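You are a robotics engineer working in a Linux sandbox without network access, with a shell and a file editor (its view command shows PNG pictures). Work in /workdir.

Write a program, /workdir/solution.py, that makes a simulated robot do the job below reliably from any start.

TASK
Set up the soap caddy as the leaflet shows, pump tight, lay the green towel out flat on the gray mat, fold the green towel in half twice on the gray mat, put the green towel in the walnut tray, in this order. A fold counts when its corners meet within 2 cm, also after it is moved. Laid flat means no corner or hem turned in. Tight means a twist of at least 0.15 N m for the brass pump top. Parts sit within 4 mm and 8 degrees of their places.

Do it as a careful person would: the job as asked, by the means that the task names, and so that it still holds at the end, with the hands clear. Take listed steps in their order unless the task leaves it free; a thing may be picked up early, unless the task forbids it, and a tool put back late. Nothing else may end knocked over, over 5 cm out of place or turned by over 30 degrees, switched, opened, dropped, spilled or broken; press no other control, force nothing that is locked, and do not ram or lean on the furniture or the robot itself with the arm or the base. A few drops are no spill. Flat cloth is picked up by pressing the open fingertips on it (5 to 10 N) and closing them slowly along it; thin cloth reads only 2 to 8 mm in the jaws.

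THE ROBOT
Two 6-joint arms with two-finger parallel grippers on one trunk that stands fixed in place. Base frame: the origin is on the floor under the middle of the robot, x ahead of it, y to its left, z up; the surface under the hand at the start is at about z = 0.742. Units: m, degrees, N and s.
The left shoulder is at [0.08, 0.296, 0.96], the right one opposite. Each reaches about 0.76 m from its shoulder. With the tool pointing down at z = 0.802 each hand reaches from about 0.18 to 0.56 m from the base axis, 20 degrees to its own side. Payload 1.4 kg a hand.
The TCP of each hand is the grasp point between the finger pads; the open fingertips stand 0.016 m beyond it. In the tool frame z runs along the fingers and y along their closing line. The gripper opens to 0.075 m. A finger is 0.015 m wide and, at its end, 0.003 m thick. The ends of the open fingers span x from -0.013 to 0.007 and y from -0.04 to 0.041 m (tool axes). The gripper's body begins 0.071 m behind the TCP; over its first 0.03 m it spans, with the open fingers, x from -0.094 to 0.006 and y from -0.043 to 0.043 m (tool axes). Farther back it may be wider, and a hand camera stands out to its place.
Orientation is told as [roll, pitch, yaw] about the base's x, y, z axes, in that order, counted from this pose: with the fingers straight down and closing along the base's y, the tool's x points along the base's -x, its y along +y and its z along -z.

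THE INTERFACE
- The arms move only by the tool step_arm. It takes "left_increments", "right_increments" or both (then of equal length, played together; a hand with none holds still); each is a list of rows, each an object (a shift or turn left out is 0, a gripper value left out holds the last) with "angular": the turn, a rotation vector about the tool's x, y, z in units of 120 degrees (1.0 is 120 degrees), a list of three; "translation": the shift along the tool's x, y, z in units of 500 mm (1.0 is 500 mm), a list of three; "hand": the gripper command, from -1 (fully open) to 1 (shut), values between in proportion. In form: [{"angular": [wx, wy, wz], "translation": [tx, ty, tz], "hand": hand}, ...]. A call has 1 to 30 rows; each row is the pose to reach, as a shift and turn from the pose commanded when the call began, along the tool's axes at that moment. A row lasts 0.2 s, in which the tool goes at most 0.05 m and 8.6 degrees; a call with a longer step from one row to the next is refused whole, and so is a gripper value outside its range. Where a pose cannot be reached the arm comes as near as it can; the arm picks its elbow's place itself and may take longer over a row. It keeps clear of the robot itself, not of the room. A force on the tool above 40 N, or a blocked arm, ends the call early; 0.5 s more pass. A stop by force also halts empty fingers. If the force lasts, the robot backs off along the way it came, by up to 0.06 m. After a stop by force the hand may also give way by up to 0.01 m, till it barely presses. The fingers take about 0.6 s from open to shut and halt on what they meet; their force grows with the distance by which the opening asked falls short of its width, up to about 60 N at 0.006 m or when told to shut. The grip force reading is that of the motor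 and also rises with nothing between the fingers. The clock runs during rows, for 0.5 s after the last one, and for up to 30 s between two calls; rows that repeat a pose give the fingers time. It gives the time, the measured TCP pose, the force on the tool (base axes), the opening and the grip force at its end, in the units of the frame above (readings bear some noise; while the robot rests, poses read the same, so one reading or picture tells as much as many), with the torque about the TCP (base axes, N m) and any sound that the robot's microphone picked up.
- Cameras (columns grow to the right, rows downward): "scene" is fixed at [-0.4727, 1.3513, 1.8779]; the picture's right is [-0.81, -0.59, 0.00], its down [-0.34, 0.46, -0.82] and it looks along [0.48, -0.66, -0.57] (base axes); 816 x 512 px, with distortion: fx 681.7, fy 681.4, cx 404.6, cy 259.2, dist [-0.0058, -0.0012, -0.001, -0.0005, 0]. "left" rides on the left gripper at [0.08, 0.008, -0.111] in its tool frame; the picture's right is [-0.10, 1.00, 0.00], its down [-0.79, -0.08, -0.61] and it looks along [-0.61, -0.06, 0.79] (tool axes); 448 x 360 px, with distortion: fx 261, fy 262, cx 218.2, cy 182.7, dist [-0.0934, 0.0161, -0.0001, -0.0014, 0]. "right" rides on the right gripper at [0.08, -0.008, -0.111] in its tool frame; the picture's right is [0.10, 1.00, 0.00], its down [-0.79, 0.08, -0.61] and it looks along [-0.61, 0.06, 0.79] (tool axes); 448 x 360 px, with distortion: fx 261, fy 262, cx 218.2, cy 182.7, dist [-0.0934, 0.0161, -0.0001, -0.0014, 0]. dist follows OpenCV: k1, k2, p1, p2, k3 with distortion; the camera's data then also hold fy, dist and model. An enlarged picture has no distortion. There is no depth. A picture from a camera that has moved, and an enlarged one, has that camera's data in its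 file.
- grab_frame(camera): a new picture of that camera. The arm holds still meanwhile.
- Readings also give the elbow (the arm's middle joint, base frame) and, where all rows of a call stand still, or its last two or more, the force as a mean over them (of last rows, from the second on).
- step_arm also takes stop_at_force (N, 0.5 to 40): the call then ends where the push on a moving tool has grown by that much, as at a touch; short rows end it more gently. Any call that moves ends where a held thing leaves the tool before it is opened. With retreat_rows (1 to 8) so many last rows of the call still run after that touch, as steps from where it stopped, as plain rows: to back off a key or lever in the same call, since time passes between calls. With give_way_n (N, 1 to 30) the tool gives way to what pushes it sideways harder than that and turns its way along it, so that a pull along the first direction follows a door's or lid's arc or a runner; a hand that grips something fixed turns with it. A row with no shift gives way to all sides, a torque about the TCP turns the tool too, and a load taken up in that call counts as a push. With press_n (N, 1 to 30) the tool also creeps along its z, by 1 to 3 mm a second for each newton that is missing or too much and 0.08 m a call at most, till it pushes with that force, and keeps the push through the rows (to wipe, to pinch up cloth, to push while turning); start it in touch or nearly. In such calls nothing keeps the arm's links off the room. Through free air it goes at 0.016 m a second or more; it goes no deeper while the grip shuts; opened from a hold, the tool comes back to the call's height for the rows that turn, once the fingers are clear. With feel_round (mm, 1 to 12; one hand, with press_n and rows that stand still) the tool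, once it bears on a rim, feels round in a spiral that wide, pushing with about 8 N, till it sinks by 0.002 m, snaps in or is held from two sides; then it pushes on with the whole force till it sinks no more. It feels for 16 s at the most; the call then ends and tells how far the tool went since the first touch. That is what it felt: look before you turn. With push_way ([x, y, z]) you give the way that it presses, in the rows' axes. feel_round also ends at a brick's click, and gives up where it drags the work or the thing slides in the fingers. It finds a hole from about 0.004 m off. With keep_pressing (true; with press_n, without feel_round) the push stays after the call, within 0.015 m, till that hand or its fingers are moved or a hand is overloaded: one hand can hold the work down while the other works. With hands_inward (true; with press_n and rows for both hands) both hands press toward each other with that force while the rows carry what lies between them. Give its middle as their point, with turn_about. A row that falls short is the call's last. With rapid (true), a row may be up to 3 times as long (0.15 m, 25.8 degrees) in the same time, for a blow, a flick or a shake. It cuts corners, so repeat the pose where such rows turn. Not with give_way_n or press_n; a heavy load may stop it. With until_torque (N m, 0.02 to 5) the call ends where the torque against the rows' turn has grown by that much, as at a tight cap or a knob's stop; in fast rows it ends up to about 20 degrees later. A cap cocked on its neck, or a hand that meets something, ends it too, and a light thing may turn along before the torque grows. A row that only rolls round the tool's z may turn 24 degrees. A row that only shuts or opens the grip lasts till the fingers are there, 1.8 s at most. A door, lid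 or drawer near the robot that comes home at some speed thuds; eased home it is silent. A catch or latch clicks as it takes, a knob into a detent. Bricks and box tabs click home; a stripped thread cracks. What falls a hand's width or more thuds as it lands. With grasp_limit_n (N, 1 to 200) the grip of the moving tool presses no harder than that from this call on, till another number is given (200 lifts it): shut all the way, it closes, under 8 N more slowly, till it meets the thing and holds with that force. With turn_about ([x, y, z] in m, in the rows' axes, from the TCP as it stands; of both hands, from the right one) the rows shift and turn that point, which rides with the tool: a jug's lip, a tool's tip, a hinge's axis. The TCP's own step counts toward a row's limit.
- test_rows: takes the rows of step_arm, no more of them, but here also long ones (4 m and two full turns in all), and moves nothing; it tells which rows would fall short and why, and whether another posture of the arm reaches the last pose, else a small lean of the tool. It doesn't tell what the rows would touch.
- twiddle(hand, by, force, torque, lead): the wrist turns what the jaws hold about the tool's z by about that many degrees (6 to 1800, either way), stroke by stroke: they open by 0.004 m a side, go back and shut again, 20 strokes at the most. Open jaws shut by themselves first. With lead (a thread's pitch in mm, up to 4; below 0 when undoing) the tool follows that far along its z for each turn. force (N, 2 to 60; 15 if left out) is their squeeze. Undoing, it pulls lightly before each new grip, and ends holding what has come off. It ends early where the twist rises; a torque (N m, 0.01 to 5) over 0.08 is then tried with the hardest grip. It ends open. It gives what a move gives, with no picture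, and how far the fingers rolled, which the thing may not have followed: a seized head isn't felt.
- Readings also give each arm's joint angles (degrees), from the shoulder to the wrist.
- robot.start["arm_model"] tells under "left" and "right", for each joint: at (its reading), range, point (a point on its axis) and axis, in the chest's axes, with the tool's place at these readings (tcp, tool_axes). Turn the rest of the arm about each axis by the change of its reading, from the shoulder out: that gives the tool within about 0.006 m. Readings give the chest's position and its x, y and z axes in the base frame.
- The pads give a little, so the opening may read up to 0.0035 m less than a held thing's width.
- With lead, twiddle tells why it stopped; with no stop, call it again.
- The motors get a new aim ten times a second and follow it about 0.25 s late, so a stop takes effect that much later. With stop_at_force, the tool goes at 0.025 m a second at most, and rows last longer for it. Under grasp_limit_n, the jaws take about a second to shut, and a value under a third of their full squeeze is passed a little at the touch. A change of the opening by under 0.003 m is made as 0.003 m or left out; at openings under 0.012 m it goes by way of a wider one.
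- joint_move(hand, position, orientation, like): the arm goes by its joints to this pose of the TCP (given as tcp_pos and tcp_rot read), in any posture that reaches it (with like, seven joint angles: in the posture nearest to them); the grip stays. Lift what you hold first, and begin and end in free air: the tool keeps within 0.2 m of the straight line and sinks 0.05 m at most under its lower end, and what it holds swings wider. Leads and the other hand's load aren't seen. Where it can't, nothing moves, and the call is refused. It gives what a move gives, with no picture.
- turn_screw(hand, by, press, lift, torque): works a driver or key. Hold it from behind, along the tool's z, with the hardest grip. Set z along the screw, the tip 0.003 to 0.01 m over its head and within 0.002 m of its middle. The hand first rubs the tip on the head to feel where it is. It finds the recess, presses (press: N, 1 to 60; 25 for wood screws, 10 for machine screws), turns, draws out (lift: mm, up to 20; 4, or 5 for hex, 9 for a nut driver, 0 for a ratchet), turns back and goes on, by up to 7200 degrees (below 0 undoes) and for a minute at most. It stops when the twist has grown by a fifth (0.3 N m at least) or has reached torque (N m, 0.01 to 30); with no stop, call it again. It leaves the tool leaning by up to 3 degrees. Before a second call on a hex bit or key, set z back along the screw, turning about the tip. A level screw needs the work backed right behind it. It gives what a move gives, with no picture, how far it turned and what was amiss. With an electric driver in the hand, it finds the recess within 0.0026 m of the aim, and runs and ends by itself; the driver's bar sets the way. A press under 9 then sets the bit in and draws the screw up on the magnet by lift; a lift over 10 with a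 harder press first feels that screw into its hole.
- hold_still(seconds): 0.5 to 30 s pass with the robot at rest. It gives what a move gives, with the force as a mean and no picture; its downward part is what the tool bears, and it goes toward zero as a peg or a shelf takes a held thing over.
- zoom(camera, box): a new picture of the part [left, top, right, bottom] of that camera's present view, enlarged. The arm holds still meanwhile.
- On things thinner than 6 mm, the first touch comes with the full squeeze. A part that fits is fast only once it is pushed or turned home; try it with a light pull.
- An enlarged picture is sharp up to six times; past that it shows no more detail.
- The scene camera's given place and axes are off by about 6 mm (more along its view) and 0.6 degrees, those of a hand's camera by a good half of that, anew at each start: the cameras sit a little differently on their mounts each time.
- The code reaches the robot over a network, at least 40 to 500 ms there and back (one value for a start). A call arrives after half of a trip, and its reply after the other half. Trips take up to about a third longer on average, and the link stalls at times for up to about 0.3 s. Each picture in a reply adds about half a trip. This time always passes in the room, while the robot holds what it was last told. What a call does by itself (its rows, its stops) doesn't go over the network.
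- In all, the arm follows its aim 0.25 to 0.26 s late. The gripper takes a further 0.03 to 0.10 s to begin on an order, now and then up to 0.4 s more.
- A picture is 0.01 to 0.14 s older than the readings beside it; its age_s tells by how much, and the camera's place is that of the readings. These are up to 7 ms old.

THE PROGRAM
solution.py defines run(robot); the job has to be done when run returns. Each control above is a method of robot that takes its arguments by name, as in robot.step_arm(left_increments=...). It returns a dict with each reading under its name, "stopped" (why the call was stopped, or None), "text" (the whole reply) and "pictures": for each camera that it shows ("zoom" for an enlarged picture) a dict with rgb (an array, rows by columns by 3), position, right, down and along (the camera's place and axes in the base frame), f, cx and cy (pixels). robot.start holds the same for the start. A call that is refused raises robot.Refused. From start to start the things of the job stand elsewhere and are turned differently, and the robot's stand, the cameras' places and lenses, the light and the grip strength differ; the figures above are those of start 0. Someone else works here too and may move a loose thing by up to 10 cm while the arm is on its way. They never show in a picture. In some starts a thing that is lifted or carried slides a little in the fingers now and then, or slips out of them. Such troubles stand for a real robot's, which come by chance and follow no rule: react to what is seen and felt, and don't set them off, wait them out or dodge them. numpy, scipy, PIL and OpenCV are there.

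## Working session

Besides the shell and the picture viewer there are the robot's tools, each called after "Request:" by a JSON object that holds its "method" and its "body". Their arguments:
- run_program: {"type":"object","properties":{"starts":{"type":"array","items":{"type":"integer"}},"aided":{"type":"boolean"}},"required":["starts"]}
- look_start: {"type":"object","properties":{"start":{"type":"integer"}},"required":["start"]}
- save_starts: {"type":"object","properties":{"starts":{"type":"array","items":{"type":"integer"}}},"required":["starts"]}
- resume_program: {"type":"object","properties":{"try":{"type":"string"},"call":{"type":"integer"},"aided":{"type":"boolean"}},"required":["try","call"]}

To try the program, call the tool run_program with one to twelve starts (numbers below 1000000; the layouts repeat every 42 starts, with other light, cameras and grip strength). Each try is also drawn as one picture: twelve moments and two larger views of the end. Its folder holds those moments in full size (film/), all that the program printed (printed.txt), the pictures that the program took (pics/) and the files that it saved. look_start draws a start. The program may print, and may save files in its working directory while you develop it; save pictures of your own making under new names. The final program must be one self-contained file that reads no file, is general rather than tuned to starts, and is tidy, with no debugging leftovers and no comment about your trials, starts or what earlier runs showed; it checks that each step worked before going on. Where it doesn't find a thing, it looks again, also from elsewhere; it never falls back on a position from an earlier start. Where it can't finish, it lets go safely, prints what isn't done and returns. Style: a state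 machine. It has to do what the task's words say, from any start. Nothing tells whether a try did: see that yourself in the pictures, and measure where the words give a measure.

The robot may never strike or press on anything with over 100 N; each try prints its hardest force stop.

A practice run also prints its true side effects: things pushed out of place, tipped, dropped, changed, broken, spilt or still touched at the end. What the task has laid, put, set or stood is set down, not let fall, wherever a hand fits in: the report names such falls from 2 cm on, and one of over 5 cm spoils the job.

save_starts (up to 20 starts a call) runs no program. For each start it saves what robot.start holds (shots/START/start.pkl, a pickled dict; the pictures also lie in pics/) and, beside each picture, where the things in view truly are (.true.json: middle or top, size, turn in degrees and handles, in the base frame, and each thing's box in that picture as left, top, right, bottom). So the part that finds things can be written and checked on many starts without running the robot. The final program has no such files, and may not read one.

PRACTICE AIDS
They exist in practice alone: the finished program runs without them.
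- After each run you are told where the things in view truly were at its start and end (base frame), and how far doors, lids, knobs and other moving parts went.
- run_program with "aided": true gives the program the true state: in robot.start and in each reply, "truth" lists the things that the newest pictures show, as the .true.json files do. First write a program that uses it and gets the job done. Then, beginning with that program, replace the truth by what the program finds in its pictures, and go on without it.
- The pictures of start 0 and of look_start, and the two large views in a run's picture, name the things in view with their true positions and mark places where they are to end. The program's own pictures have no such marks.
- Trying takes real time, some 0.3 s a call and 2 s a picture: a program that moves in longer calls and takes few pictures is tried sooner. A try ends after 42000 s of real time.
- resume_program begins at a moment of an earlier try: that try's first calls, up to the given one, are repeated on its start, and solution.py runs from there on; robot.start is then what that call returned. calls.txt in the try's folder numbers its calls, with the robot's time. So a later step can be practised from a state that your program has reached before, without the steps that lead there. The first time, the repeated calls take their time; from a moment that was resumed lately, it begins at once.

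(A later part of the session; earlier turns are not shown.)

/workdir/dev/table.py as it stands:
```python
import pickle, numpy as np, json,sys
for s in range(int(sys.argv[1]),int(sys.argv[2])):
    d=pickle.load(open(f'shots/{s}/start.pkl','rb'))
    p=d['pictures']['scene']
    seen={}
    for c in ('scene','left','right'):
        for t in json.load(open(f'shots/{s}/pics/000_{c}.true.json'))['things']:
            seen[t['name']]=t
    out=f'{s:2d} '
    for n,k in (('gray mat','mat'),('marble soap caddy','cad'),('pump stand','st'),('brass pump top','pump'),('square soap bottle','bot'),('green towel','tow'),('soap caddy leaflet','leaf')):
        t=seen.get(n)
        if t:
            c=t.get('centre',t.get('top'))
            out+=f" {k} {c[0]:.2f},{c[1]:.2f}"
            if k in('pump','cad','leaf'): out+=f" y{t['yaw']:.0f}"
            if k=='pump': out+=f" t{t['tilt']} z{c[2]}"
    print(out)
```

```bash
cd /workdir/dev; cat build.py ed.py lib0.py tv1.py mont.py
```

```text
import glob,sys
# build.py [dev_tail.py] : concatenates the modules (and the recorder with a dev entry point)
s=''.join(open(f).read() for f in sorted(glob.glob('/workdir/dev/src/*.py')))
open('/workdir/dev/sol.py','w').write(s)
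if len(sys.argv)>1 and sys.argv[1]!='lib':
    if sys.argv[1]!='final': s+=open('/workdir/dev/rec.py').read()+open(sys.argv[1]).read()
    open('/workdir/solution.py','w').write(s.rstrip()+'\n')
def ed(f,*pairs):
    p='/workdir/dev/src/'+f if not f.startswith('/') else f; s=open(p).read()
    for a,b in zip(pairs[::2],pairs[1::2]):
        assert s.count(a)==1,(s.count(a),a)
        s=s.replace(a,b)
    open(p,'w').write(s)
def cut(f,a,b,new):
    """replace from the start of a up to (not including) b"""
    p='/workdir/dev/src/'+f; s=open(p).read(); assert s.count(a)==1,(s.count(a),a)
    i=s.index(a); j=s.index(b,i+len(a)) if b else len(s)
    open(p,'w').write(s[:i]+new+s[j:])
import re, numpy as np, pickle, time, cv2
from scipy.spatial.transform import Rotation as Rot
D=np.radians
def rx(a): c,s=np.cos(a),np.sin(a); return np.array([[1,0,0],[0,c,-s],[0,s,c]])
def ry(a): c,s=np.cos(a),np.sin(a); return np.array([[c,0,s],[0,1,0],[-s,0,c]])
def rz(a): c,s=np.cos(a),np.sin(a); return np.array([[c,-s,0],[s,c,0],[0,0,1]])
DOWN=np.diag([-1.,1,-1])
SIGN={'left':-1,'right':1}
def pose(R,p):
    T=np.eye(4); T[:3,:3]=R; T[:3,3]=p; return T
def inv(T): return pose(T[:3,:3].T,-T[:3,:3].T@T[:3,3])
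def joints(r,h):
    a=r[h+'_joint angles']; s=SIGN[h]
    return D([s*a[0],a[1],a[3],a[4],s*(a[5]-90),s*a[6]])
def tcp(r,h): return pose(Rot.from_euler('xyz',r[h+'_tcp_rot'],degrees=True).as_matrix()@DOWN,r[h+'_tcp_pos'])
def fk(q,h):
    R1=rz(q[0]); ph=q[1]+q[2]+q[3]
    R=R1@ry(ph)@rx(q[4])@rz(q[5])
    p=np.array([.06,-.3*SIGN[h],.96])+R1@(np.array([.02,0,0])+ry(q[1])@[0,0,.264]+ry(q[1]+q[2])@[-.06,0,.245]+ry(ph)@[0,0,.074])+R@[.044,0,.1663]
    return pose(R,p)
def ik(T,h):
    R=T[:3,:3]; w=T[:3,3]-R@[.044,0,.1663]-[.06,-.3*SIGN[h],.96]
    q1=np.arctan2(w[1],w[0]); M=rz(-q1)@R
    ph=np.arctan2(M[0,2],M[2,2])%(2*np.pi); q5=-np.arcsin(M[1,2]); q6=np.arctan2(M[1,0],M[1,1])
    r=np.hypot(w[0],w[1])-.02-.074*np.sin(ph); z=w[2]-.074*np.cos(ph)
    a,b=.264,np.hypot(.06,.245); c=(r*r+z*z-a*a-b*b)/(2*a*b)
    if abs(c)>1: return None
    e=np.arccos(c); q2=np.arctan2(r,z)-np.arctan2(b*np.sin(e),a+b*c); q3=e+np.arctan2(.06,.245)
    q=np.array([q1,q2,q3,ph-q2-q3,q5,q6])
    if abs(q[3])>D(85) or abs(q5)>D(85) or abs(q6)>D(115) or q3>D(160): return None
    return q
def tool(p,yaw=0,tilt=0,side=0): return pose(rz(D(yaw))@DOWN@ry(-D(tilt))@rx(D(side)),p)
class Bot:
    def __init__(s,robot):
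        s.robot=robot; s.r=robot.start; s.cmd={h:tcp(s.r,h) for h in SIGN}; s.log=[]
    def rows(s,h,Ts,v=.04,w=7):
        out=[]; A=s.cmd[h]; I=inv(A)
        for B in Ts:
            rv=Rot.from_matrix(A[:3,:3].T@B[:3,:3]).as_rotvec(); d=B[:3,3]-A[:3,3]
            n=max(1,int(np.ceil(max(np.linalg.norm(d)/v,np.linalg.norm(rv)/D(w)))))
            for i in range(1,n+1): out.append(pose(A[:3,:3]@Rot.from_rotvec(rv*i/n).as_matrix(),A[:3,3]+d*i/n))
            A=B
        return out
    def play(s,P,grip=None,**kw):
        n=len(next(iter(P.values())))
        for k in range(0,n,30):
            a={}
            for h,Ts in P.items():
                I=inv(s.cmd[h]); rows=[]
                for i,T in enumerate(Ts[k:k+30]):
                    E=I@T; row={'translation':(E[:3,3]/.5).tolist(),'angular':(Rot.from_matrix(E[:3,:3]).as_rotvec()/D(120)).tolist()}
                    if grip is not None: row['hand']=float(np.clip(1-2*(grip if np.isscalar(grip) else grip[k+i])/.075,-1,1))
                    rows.append(row)
                a[h+'_increments']=rows; s.cmd[h]=Ts[k:k+30][-1]
            s.r=s.robot.step_arm(**a,**kw)
            s.log.append(dict(kind='move',cmd=dict(s.cmd),r=s.r))
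            x=[l for l in s.r['text'].split('\n') if not re.match('left_|right_|chest|clock|.* joints allow',l)]
            if x: print('NOTE',x)
            if s.r['stopped'] or 'out of reach' in s.r['text'] or 'press_n' in kw:
                for h in P: s.cmd[h]=tcp(s.r,h)
                break
        return s.r
    def go(s,h,*Ts,v=.04,w=7,**kw): return s.play({h:s.rows(h,Ts,v,w)},**kw)
    def pic(s,cam,box=None,tag=''):
        r=s.robot.grab_frame(camera=cam) if box is None else s.robot.zoom(camera=cam,box=[int(b) for b in box])
        p=next(iter(r['pictures'].values()))
        s.log.append(dict(kind='pic',cam=cam,box=box,pic=p,r=s.r,truth=r.get('truth'),tag=tag,cmd=dict(s.cmd)))
        return p
    def say(s,h,tag=''):
        r=s.r; print(tag,'t=%.1f'%r['clock'],r[h+'_tcp_pos'],r[h+'_tcp_rot'],'lag',np.round((tcp(r,h)-s.cmd[h])[:3,3]*1e3,1),'F',r[h+'_contact_force'],'M',r[h+'_wrist_torque'],'w',r[h+'_grip_width'],r[h+'_gripper_force'])
    def zoomat(s,X,size,tag=''):
        p=s.robot.start['pictures']['scene']; u,v=proj(p,X); k=size/2*p['f']/np.linalg.norm(np.array(X)-p['position'])
        return s.pic('scene',[max(0,u-k*1.6),max(0,v-k),min(816,u+k*1.6),min(512,v+k)],tag)
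    def truth(s,name):
        for e in s.log[::-1]:
            for t in e.get('truth') or []:
                if t['name']==name: return t
        for t in s.robot.start['truth']:
            if t['name']==name: return t
    def save(s): pickle.dump(s.log,open('log.pkl','wb'))
def campose(p): return pose(np.c_[p['right'],p['down'],p['along']],p['position'])
def proj(p,X):
    d=(np.array(X)-p['position'])@campose(p)[:3,:3]
    return np.stack([p['cx']+p['f']*d[...,0]/d[...,2], p['cy']+p.get('fy',p['f'])*d[...,1]/d[...,2]],-1)
import sys,pickle,time; sys.path.insert(0,'dev')
from sol import *
import lib0
np.set_printoptions(precision=2,suppress=True,linewidth=170)
def draw(view,things,k=2):
    im=cv2.resize(np.clip(view.rgb[:,:,::-1]*(.6+.4*view.free[...,None]),0,255).astype(np.uint8),None,fx=k,fy=k,interpolation=cv2.INTER_CUBIC)
    for t in things:
        if t.pose is None: continue
        P,_,_=view.outline(t,t.pose); P=P[view.shows(P,others(things,t))]
        for u in view.project(P): cv2.circle(im,tuple(np.round((u+.5)*k-.5).astype(int).tolist()),k,(0,255,0),-1)
    return im
def load(run):
    s=int(run.split('start')[1]); L=pickle.load(open(f'runs/{run}/log.pkl','rb')); st=pickle.load(open(f'shots/{s}/start.pkl','rb'))
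    rig=Rig('left',inverse(lib0.tcp(st,'left'))@stated_camera(st['pictures']['left']))
    V=[]; q=lib0.joints(st,'left'); play=np.zeros(6); wood=None
    for e in L:
        if e['kind']=='move': q2=lib0.joints(e['r'],'left'); play=np.clip(play+(q2-q)/.003,-1,1); q=q2
        elif e['cam']=='left' and e['tag']!='fingers':
            v=View(e['pic'],rig,play,e['r']['left_grip_width'],wood); v.tag=e['tag']; V.append(v); wood=v.wood
    tr={t['name']:t for e in L if e['kind']=='pic' for t in e['truth']}
    return rig,V,tr
if __name__=='__main__':
    run=sys.argv[1]; t0=time.time(); rig,V,tr=load(run); print('load',time.time()-t0)
    W=[v for v in V if v.focal<300][:26]; print(np.array([v.wood for v in V[:6]]).ravel())
    T=make_things(); A=list(T.values())
    sp=Chart((.2,-.2),(.7,.7),.762,.005).patches(W[:8],WHITE,.13,3); print(sp)
    T['caddy'].pose=shift([*sp[0][:2],TABLE])
    sp=Chart((.1,-.4),(.8,.5),.742,.005).patches(W,GRAY,.33,1); print(sp)
    T['mat'].pose=shift([.005,-.305,0])@T['caddy'].pose
    calibrate(rig,W,[T['caddy'],T['mat']],[T['caddy'],T['mat']]); print('cal',time.time()-t0,rig.values*1e3)
    for n in ('bottle','candle','stand','dish','soap','pump'):
        print(n,round(seek(W,T[n],A,(.12,.1),(.8,.8)),2),round(time.time()-t0,1),end='; ')
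    if run.endswith('3'):
        T['pump'].pose=best_pose(W,T['pump'],raised(T['stand'].pose,.04)@turn('z',np.arange(0,360,10)*DEG),[],.003,.003)[0]
    K=[t for t in A if t.pose is not None]
    for v in V: v.update(); v.free=v.beside_gripper()
    Fit(V,{t:ON_TABLE if t.name!='pump' else ANY_WAY for t in K},(),K,[rig]).run((6,4,3,2,2)); print('\nfit',time.time()-t0,rig.values*1e3,'slack',np.std([v.slack for v in V],0)*1e3)
    for t in K:
        g=[x for n,x in tr.items() if n.endswith(t.name) or (t.name=='pump' and n.endswith('top'))][0]
        print(t.name,(t.centre()-g.get('centre',g.get('top')))*1e3,round(bearing(t.pose[:3,0])/DEG,1),g['yaw'],round(np.arccos(t.pose[2,2])/DEG,1))
    pickle.dump((rig,V,T),open(f'dev/fit_{run}.pkl','wb'))
import sys, cv2, numpy as np
# usage: mont.py out cols scale files...
out,cols,scale=sys.argv[1],int(sys.argv[2]),float(sys.argv[3])
ims=[cv2.imread(f) for f in sys.argv[4:]]
ims=[cv2.resize(i,None,fx=scale,fy=scale,interpolation=cv2.INTER_AREA if scale<1 else cv2.INTER_CUBIC) for i in ims]
h=max(i.shape[0] for i in ims); w=max(i.shape[1] for i in ims)
rows=(len(ims)+cols-1)//cols
M=np.zeros((rows*h,cols*w,3),np.uint8)
for k,i in enumerate(ims):
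    i=i.copy(); cv2.putText(i,sys.argv[4+k].split('/')[-1][:-4],(3,13),0,0.45,(0,255,255),1)
    M[k//cols*h:k//cols*h+i.shape[0],k%cols*w:k%cols*w+i.shape[1]]=i
cv2.imwrite(out,M)
```

View /workdir/start0/pics/000_scene.png

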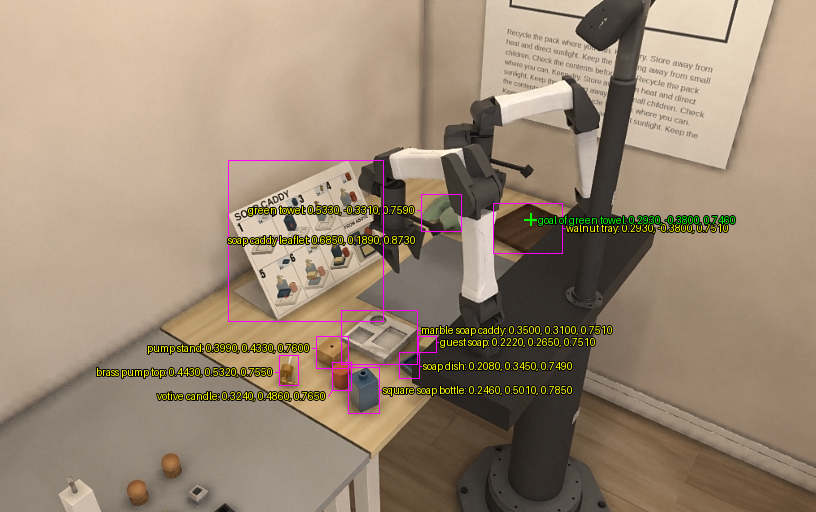

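```bash
cd /workdir; cat solution.py | tail -60; python dev/table.py 0 40 | cut -c1-220
```

```text
            if t['name']==name: return t
    def save(s): pickle.dump(s.log,open('log.pkl','wb'))
def campose(p): return pose(np.c_[p['right'],p['down'],p['along']],p['position'])
def proj(p,X):
    d=(np.array(X)-p['position'])@campose(p)[:3,:3]
    return np.stack([p['cx']+p['f']*d[...,0]/d[...,2], p['cy']+p.get('fy',p['f'])*d[...,1]/d[...,2]],-1)
def jgo(b,h,T,extra=1,**kw):
    q0=ik2(b.cmd[h],h); q1=ik2(T,h); n=1
    while True:
        Ts=[fk(q0+(q1-q0)*i/n,h) for i in range(n+1)]
        if all(np.linalg.norm((A-B)[:3,3])<.04 and Rot.from_matrix(A[:3,:3].T@B[:3,:3]).magnitude()<D(7.5) for A,B in zip(Ts,Ts[1:])): break
        n+=1
    return b.play({h:Ts[1:]+[T]*extra},**kw)
def ik2(T,h): return ik(T,h)
def run(robot):
    b=Bot(robot); h='left'; t0=time.time()
    rng=np.random.default_rng(2)
    jgo(b,'right',tool([.3,-.3,.98]))
    # friction
    n=0
    while n<24:
        T=tool([rng.uniform(.27,.47),rng.uniform(.1,.62),rng.uniform(.9,1.0)],rng.uniform(-80,80),rng.uniform(-20,40))
        if ik(T,h) is None: continue
        jgo(b,h,T,extra=0); b.log[-1]['tag']='big'
        b.play({h:[b.cmd[h]]}); b.log[-1]['tag']='wait'
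        q=ik(T,h)
        for k in range(2):
            qr=ik(tcp(b.r,h),h); qc=ik(b.cmd[h],h)
            if qr is None or qc is None: break
            if ik(fk(qc+q-qr,h),h) is None: break
            b.play({h:[fk(qc+q-qr,h)]}); b.log[-1]['tag']='fix'; b.log[-1]['goal']=T
        n+=1
    print(time.time()-t0)
    # gripper pictures
    s=robot.start['pictures']['scene']['position']
    P=np.array([.36,.45,.95]); az=np.degrees(np.arctan2(*(P-s)[[1,0]]))
    for y in (az+90,az,az-90,az+180):
        T=tool(P,y)
        if ik(T,h) is not None:
            jgo(b,h,T); b.zoomat((T@[-.02,0,-.12,1])[:3],.34,'grip')
    m=b.truth('gray mat')['top']
    jgo(b,h,tool([m[0],m[1]+.12,.83],-80,-10))
    for w in (.075,.05,.03,.0,.075):
        b.go(h,b.cmd[h],grip=w); b.pic(h,[112,90,336,270],'fingers')
    b.pic(h,[0,0,448,360],'fingers')
    jgo(b,h,tool([m[0],m[1]+.12,.95],-80,-10))
    M=inv(tcp(robot.start,h))@campose(robot.start['pictures'][h])
    for name,cnt in (('marble soap caddy',12),('brass pump top',5),('square soap bottle',3),('votive candle',2),('soap dish',2),('guest soap',2)):
        c=np.array(b.truth(name)['centre']); n=0
        for it in range(20000):
            T=tool([0,0,0],rng.uniform(-130,170),rng.uniform(-35,45)); C=T@M
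            ray=C[:3,:3]@[0,-.36,1]; ray/=np.linalg.norm(ray)
            T[:3,3]=c-ray*rng.uniform(.2,.36 if cnt>9 else .3)-C[:3,3]; C=T@M
            q=ik(T,h)
            if T[2,3]<.89 or C[2,3]<.9 or T[0,3]>.48 or (T@[-.1,0,-.2,1])[0]>.58 or C[0,3]<.2 or T[0,3]<.2 or (T@[-.1,0,-.1,1])[0]<.17 or q is None or q[2]>D(135): continue
            jgo(b,h,T); b.pic(h,[0,0,448,360],name); b.pic(h,[105,0,330,180] if cnt>9 else [143,30,293,150],name)
            n+=1
            if n>=cnt: break
    print(time.time()-t0)
    b.save()
 0  mat 0.35,0.01 cad 0.35,0.31 y-90 st 0.40,0.43 pump 0.44,0.53 y-149 t101 z0.755 bot 0.25,0.50 tow 0.53,-0.33 leaf 0.69,0.19 y-96
 1  mat 0.35,0.06 cad 0.35,0.36 y-90 st 0.40,0.48 pump 0.39,0.58 y40 t101 z0.755 bot 0.24,0.56 tow 0.54,-0.30
 2  mat 0.41,0.06 cad 0.40,0.36 y-90 st 0.47,0.53 pump 0.54,0.58 y-14 t101 z0.755 bot 0.56,0.45 tow 0.56,-0.30
 3  mat 0.35,0.10 cad 0.35,0.41 y-90 st 0.52,0.53 pump 0.53,0.53 y-17 t0 z0.784 bot 0.32,0.60 tow 0.54,-0.30
 4  mat 0.41,0.10 cad 0.40,0.41 y-90 st 0.45,0.53 pump 0.55,0.60 y-77 t101 z0.755 bot 0.35,0.62 tow 0.56,-0.28 leaf 0.72,0.32 y-90
 5  mat 0.51,0.01 cad 0.50,0.31 y-90 st 0.55,0.43 pump 0.70,0.36 y-171 t101 z0.755 bot 0.44,0.49 tow 0.71,-0.35
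 6  mat 0.46,-0.04 cad 0.45,0.26 y-90 st 0.50,0.38 pump 0.60,0.36 y89 t101 z0.755 bot 0.59,0.43 tow 0.68,-0.36
 7  mat 0.41,0.06 cad 0.40,0.36 y-90 st 0.45,0.48 pump 0.53,0.56 y84 t101 z0.755 bot 0.35,0.59 tow 0.55,-0.35
 8  mat 0.35,0.01 cad 0.35,0.31 y-90 st 0.40,0.43 pump 0.51,0.38 y-4 t101 z0.755 bot 0.23,0.54 tow 0.51,-0.38
 9  mat 0.35,0.06 cad 0.35,0.36 y-90 st 0.40,0.48 pump 0.56,0.42 y-134 t101 z0.755 bot 0.28,0.53 tow 0.54,-0.33 leaf 0.66,0.12 y-87
10  mat 0.35,0.10 cad 0.35,0.41 y-90 st 0.40,0.53 pump 0.29,0.53 y3 t101 z0.755 bot 0.33,0.63 tow 0.57,-0.28
11  mat 0.46,0.10 cad 0.45,0.41 y-90 st 0.50,0.53 pump 0.48,0.62 y40 t101 z0.755 bot 0.36,0.63 tow 0.61,-0.30
12  mat 0.41,0.01 cad 0.40,0.31 y-90 st 0.45,0.43 pump 0.54,0.40 y-71 t101 z0.755 bot 0.43,0.53 tow 0.56,-0.36
13  mat 0.35,0.01 cad 0.35,0.31 y-90 st 0.40,0.43 pump 0.48,0.53 y74 t101 z0.755 bot 0.28,0.51 tow 0.50,-0.40 leaf 0.64,0.25 y-88
14  mat 0.51,0.01 cad 0.50,0.31 y-90 st 0.55,0.43 pump 0.43,0.54 y115 t101 z0.755 bot 0.65,0.38 tow 0.66,-0.38
15  mat 0.51,0.01 cad 0.50,0.31 y-90 pump 0.64,0.38 y-52 t101 z0.757 bot 0.41,0.51 tow 0.64,-0.40
16  mat 0.35,0.01 cad 0.35,0.31 y-90 st 0.40,0.43 pump 0.40,0.50 y-92 t101 z0.755 bot 0.26,0.52 tow 0.53,-0.36
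17  mat 0.35,0.10 cad 0.35,0.41 y-90 st 0.40,0.53 pump 0.59,0.44 y-32 t101 z0.755 bot 0.39,0.65 tow 0.57,-0.24
18  mat 0.41,-0.10 cad 0.40,0.21 y-90 st 0.45,0.33 pump 0.58,0.42 y161 t101 z0.755 bot 0.58,0.30 tow 0.57,-0.46
19  mat 0.35,0.15 cad 0.35,0.46 y-90 st 0.40,0.58 pump 0.35,0.57 y-7 t101 z0.759 bot 0.18,0.63 tow 0.53,-0.19
20  mat 0.41,0.01 cad 0.40,0.31 y-90 st 0.45,0.43 pump 0.26,0.54 y-94 t101 z0.755 bot 0.60,0.47 tow 0.58,-0.35
21  mat 0.51,0.01 cad 0.50,0.31 y-90 st 0.55,0.43 pump 0.47,0.45 y-52 t101 z0.755 bot 0.69,0.43 tow 0.63,-0.36
22  mat 0.46,-0.04 cad 0.45,0.26 y-90 st 0.52,0.38 pump 0.55,0.39 y-173 t101 z0.755 bot 0.43,0.47 tow 0.60,-0.47
23  mat 0.41,0.01 cad 0.40,0.31 y-90 st 0.46,0.44 pump 0.48,0.42 y-140 t4 z0.785 bot 0.37,0.43 tow 0.61,-0.35
24  mat 0.46,-0.04 cad 0.45,0.26 y-90 st 0.50,0.38 pump 0.59,0.45 y-15 t101 z0.755 bot 0.38,0.50 tow 0.64,-0.39
25  mat 0.41,0.10 cad 0.40,0.41 y-90 st 0.45,0.53 pump 0.54,0.52 y-65 t101 z0.755 bot 0.27,0.54 tow 0.55,-0.26
26  mat 0.41,0.01 cad 0.40,0.31 y-90 st 0.51,0.44 pump 0.47,0.43 y-11 t101 z0.755 bot 0.59,0.54 tow 0.54,-0.40
27  mat 0.35,0.10 cad 0.35,0.41 y-90 st 0.40,0.53 pump 0.19,0.62 y79 t101 z0.755 bot 0.26,0.53 tow 0.49,-0.29
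28  mat 0.41,0.01 cad 0.40,0.31 y-90 st 0.45,0.43 pump 0.66,0.37 y-94 t101 z0.755 bot 0.32,0.43 tow 0.62,-0.33
29  mat 0.35,0.10 cad 0.35,0.41 y-90 st 0.40,0.53 pump 0.49,0.53 y13 t101 z0.755 bot 0.30,0.60 tow 0.53,-0.27
30  mat 0.46,0.15 cad 0.45,0.46 y-90 st 0.50,0.58 pump 0.60,0.51 y55 t101 z0.755 bot 0.46,0.66 tow 0.59,-0.21
31  mat 0.51,0.01 cad 0.50,0.31 y-90 st 0.48,0.43 pump 0.49,0.43 y13 t0 z0.784 bot 0.36,0.39 tow 0.68,-0.34
32  mat 0.46,0.06 cad 0.45,0.36 y-90 st 0.50,0.48 pump 0.61,0.50 y75 t101 z0.755 bot 0.29,0.58 tow 0.62,-0.30
33  mat 0.51,0.01 cad 0.50,0.31 y-90 st 0.61,0.47 pump 0.59,0.49 y-89 t4 z0.785 bot 0.37,0.52 tow 0.64,-0.41
34  mat 0.41,0.01 cad 0.40,0.31 y-90 st 0.45,0.43 pump 0.43,0.54 y-86 t101 z0.755 bot 0.36,0.43 tow 0.58,-0.35
35  mat 0.46,-0.04 cad 0.45,0.26 y-90 st 0.50,0.38 pump 0.55,0.46 y-5 t101 z0.755 bot 0.40,0.46 tow 0.64,-0.40
36  mat 0.46,0.06 cad 0.45,0.36 y-90 st 0.50,0.48 pump 0.71,0.43 y-150 t101 z0.755 bot 0.46,0.56 tow 0.61,-0.35
37  mat 0.35,-0.04 cad 0.35,0.26 y-90 st 0.40,0.38 pump 0.44,0.37 y131 t101 z0.755 bot 0.38,0.47 tow 0.54,-0.43
38  mat 0.51,0.01 cad 0.50,0.31 y-90 st 0.55,0.43 pump 0.44,0.50 y91 t101 z0.755 bot 0.65,0.50 tow 0.71,-0.37
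39  mat 0.35,0.15 cad 0.35,0.46 y-90 st 0.49,0.47 pump 0.51,0.51 y-128 t101 z0.759 bot 0.23,0.66 tow 0.55,-0.21
```

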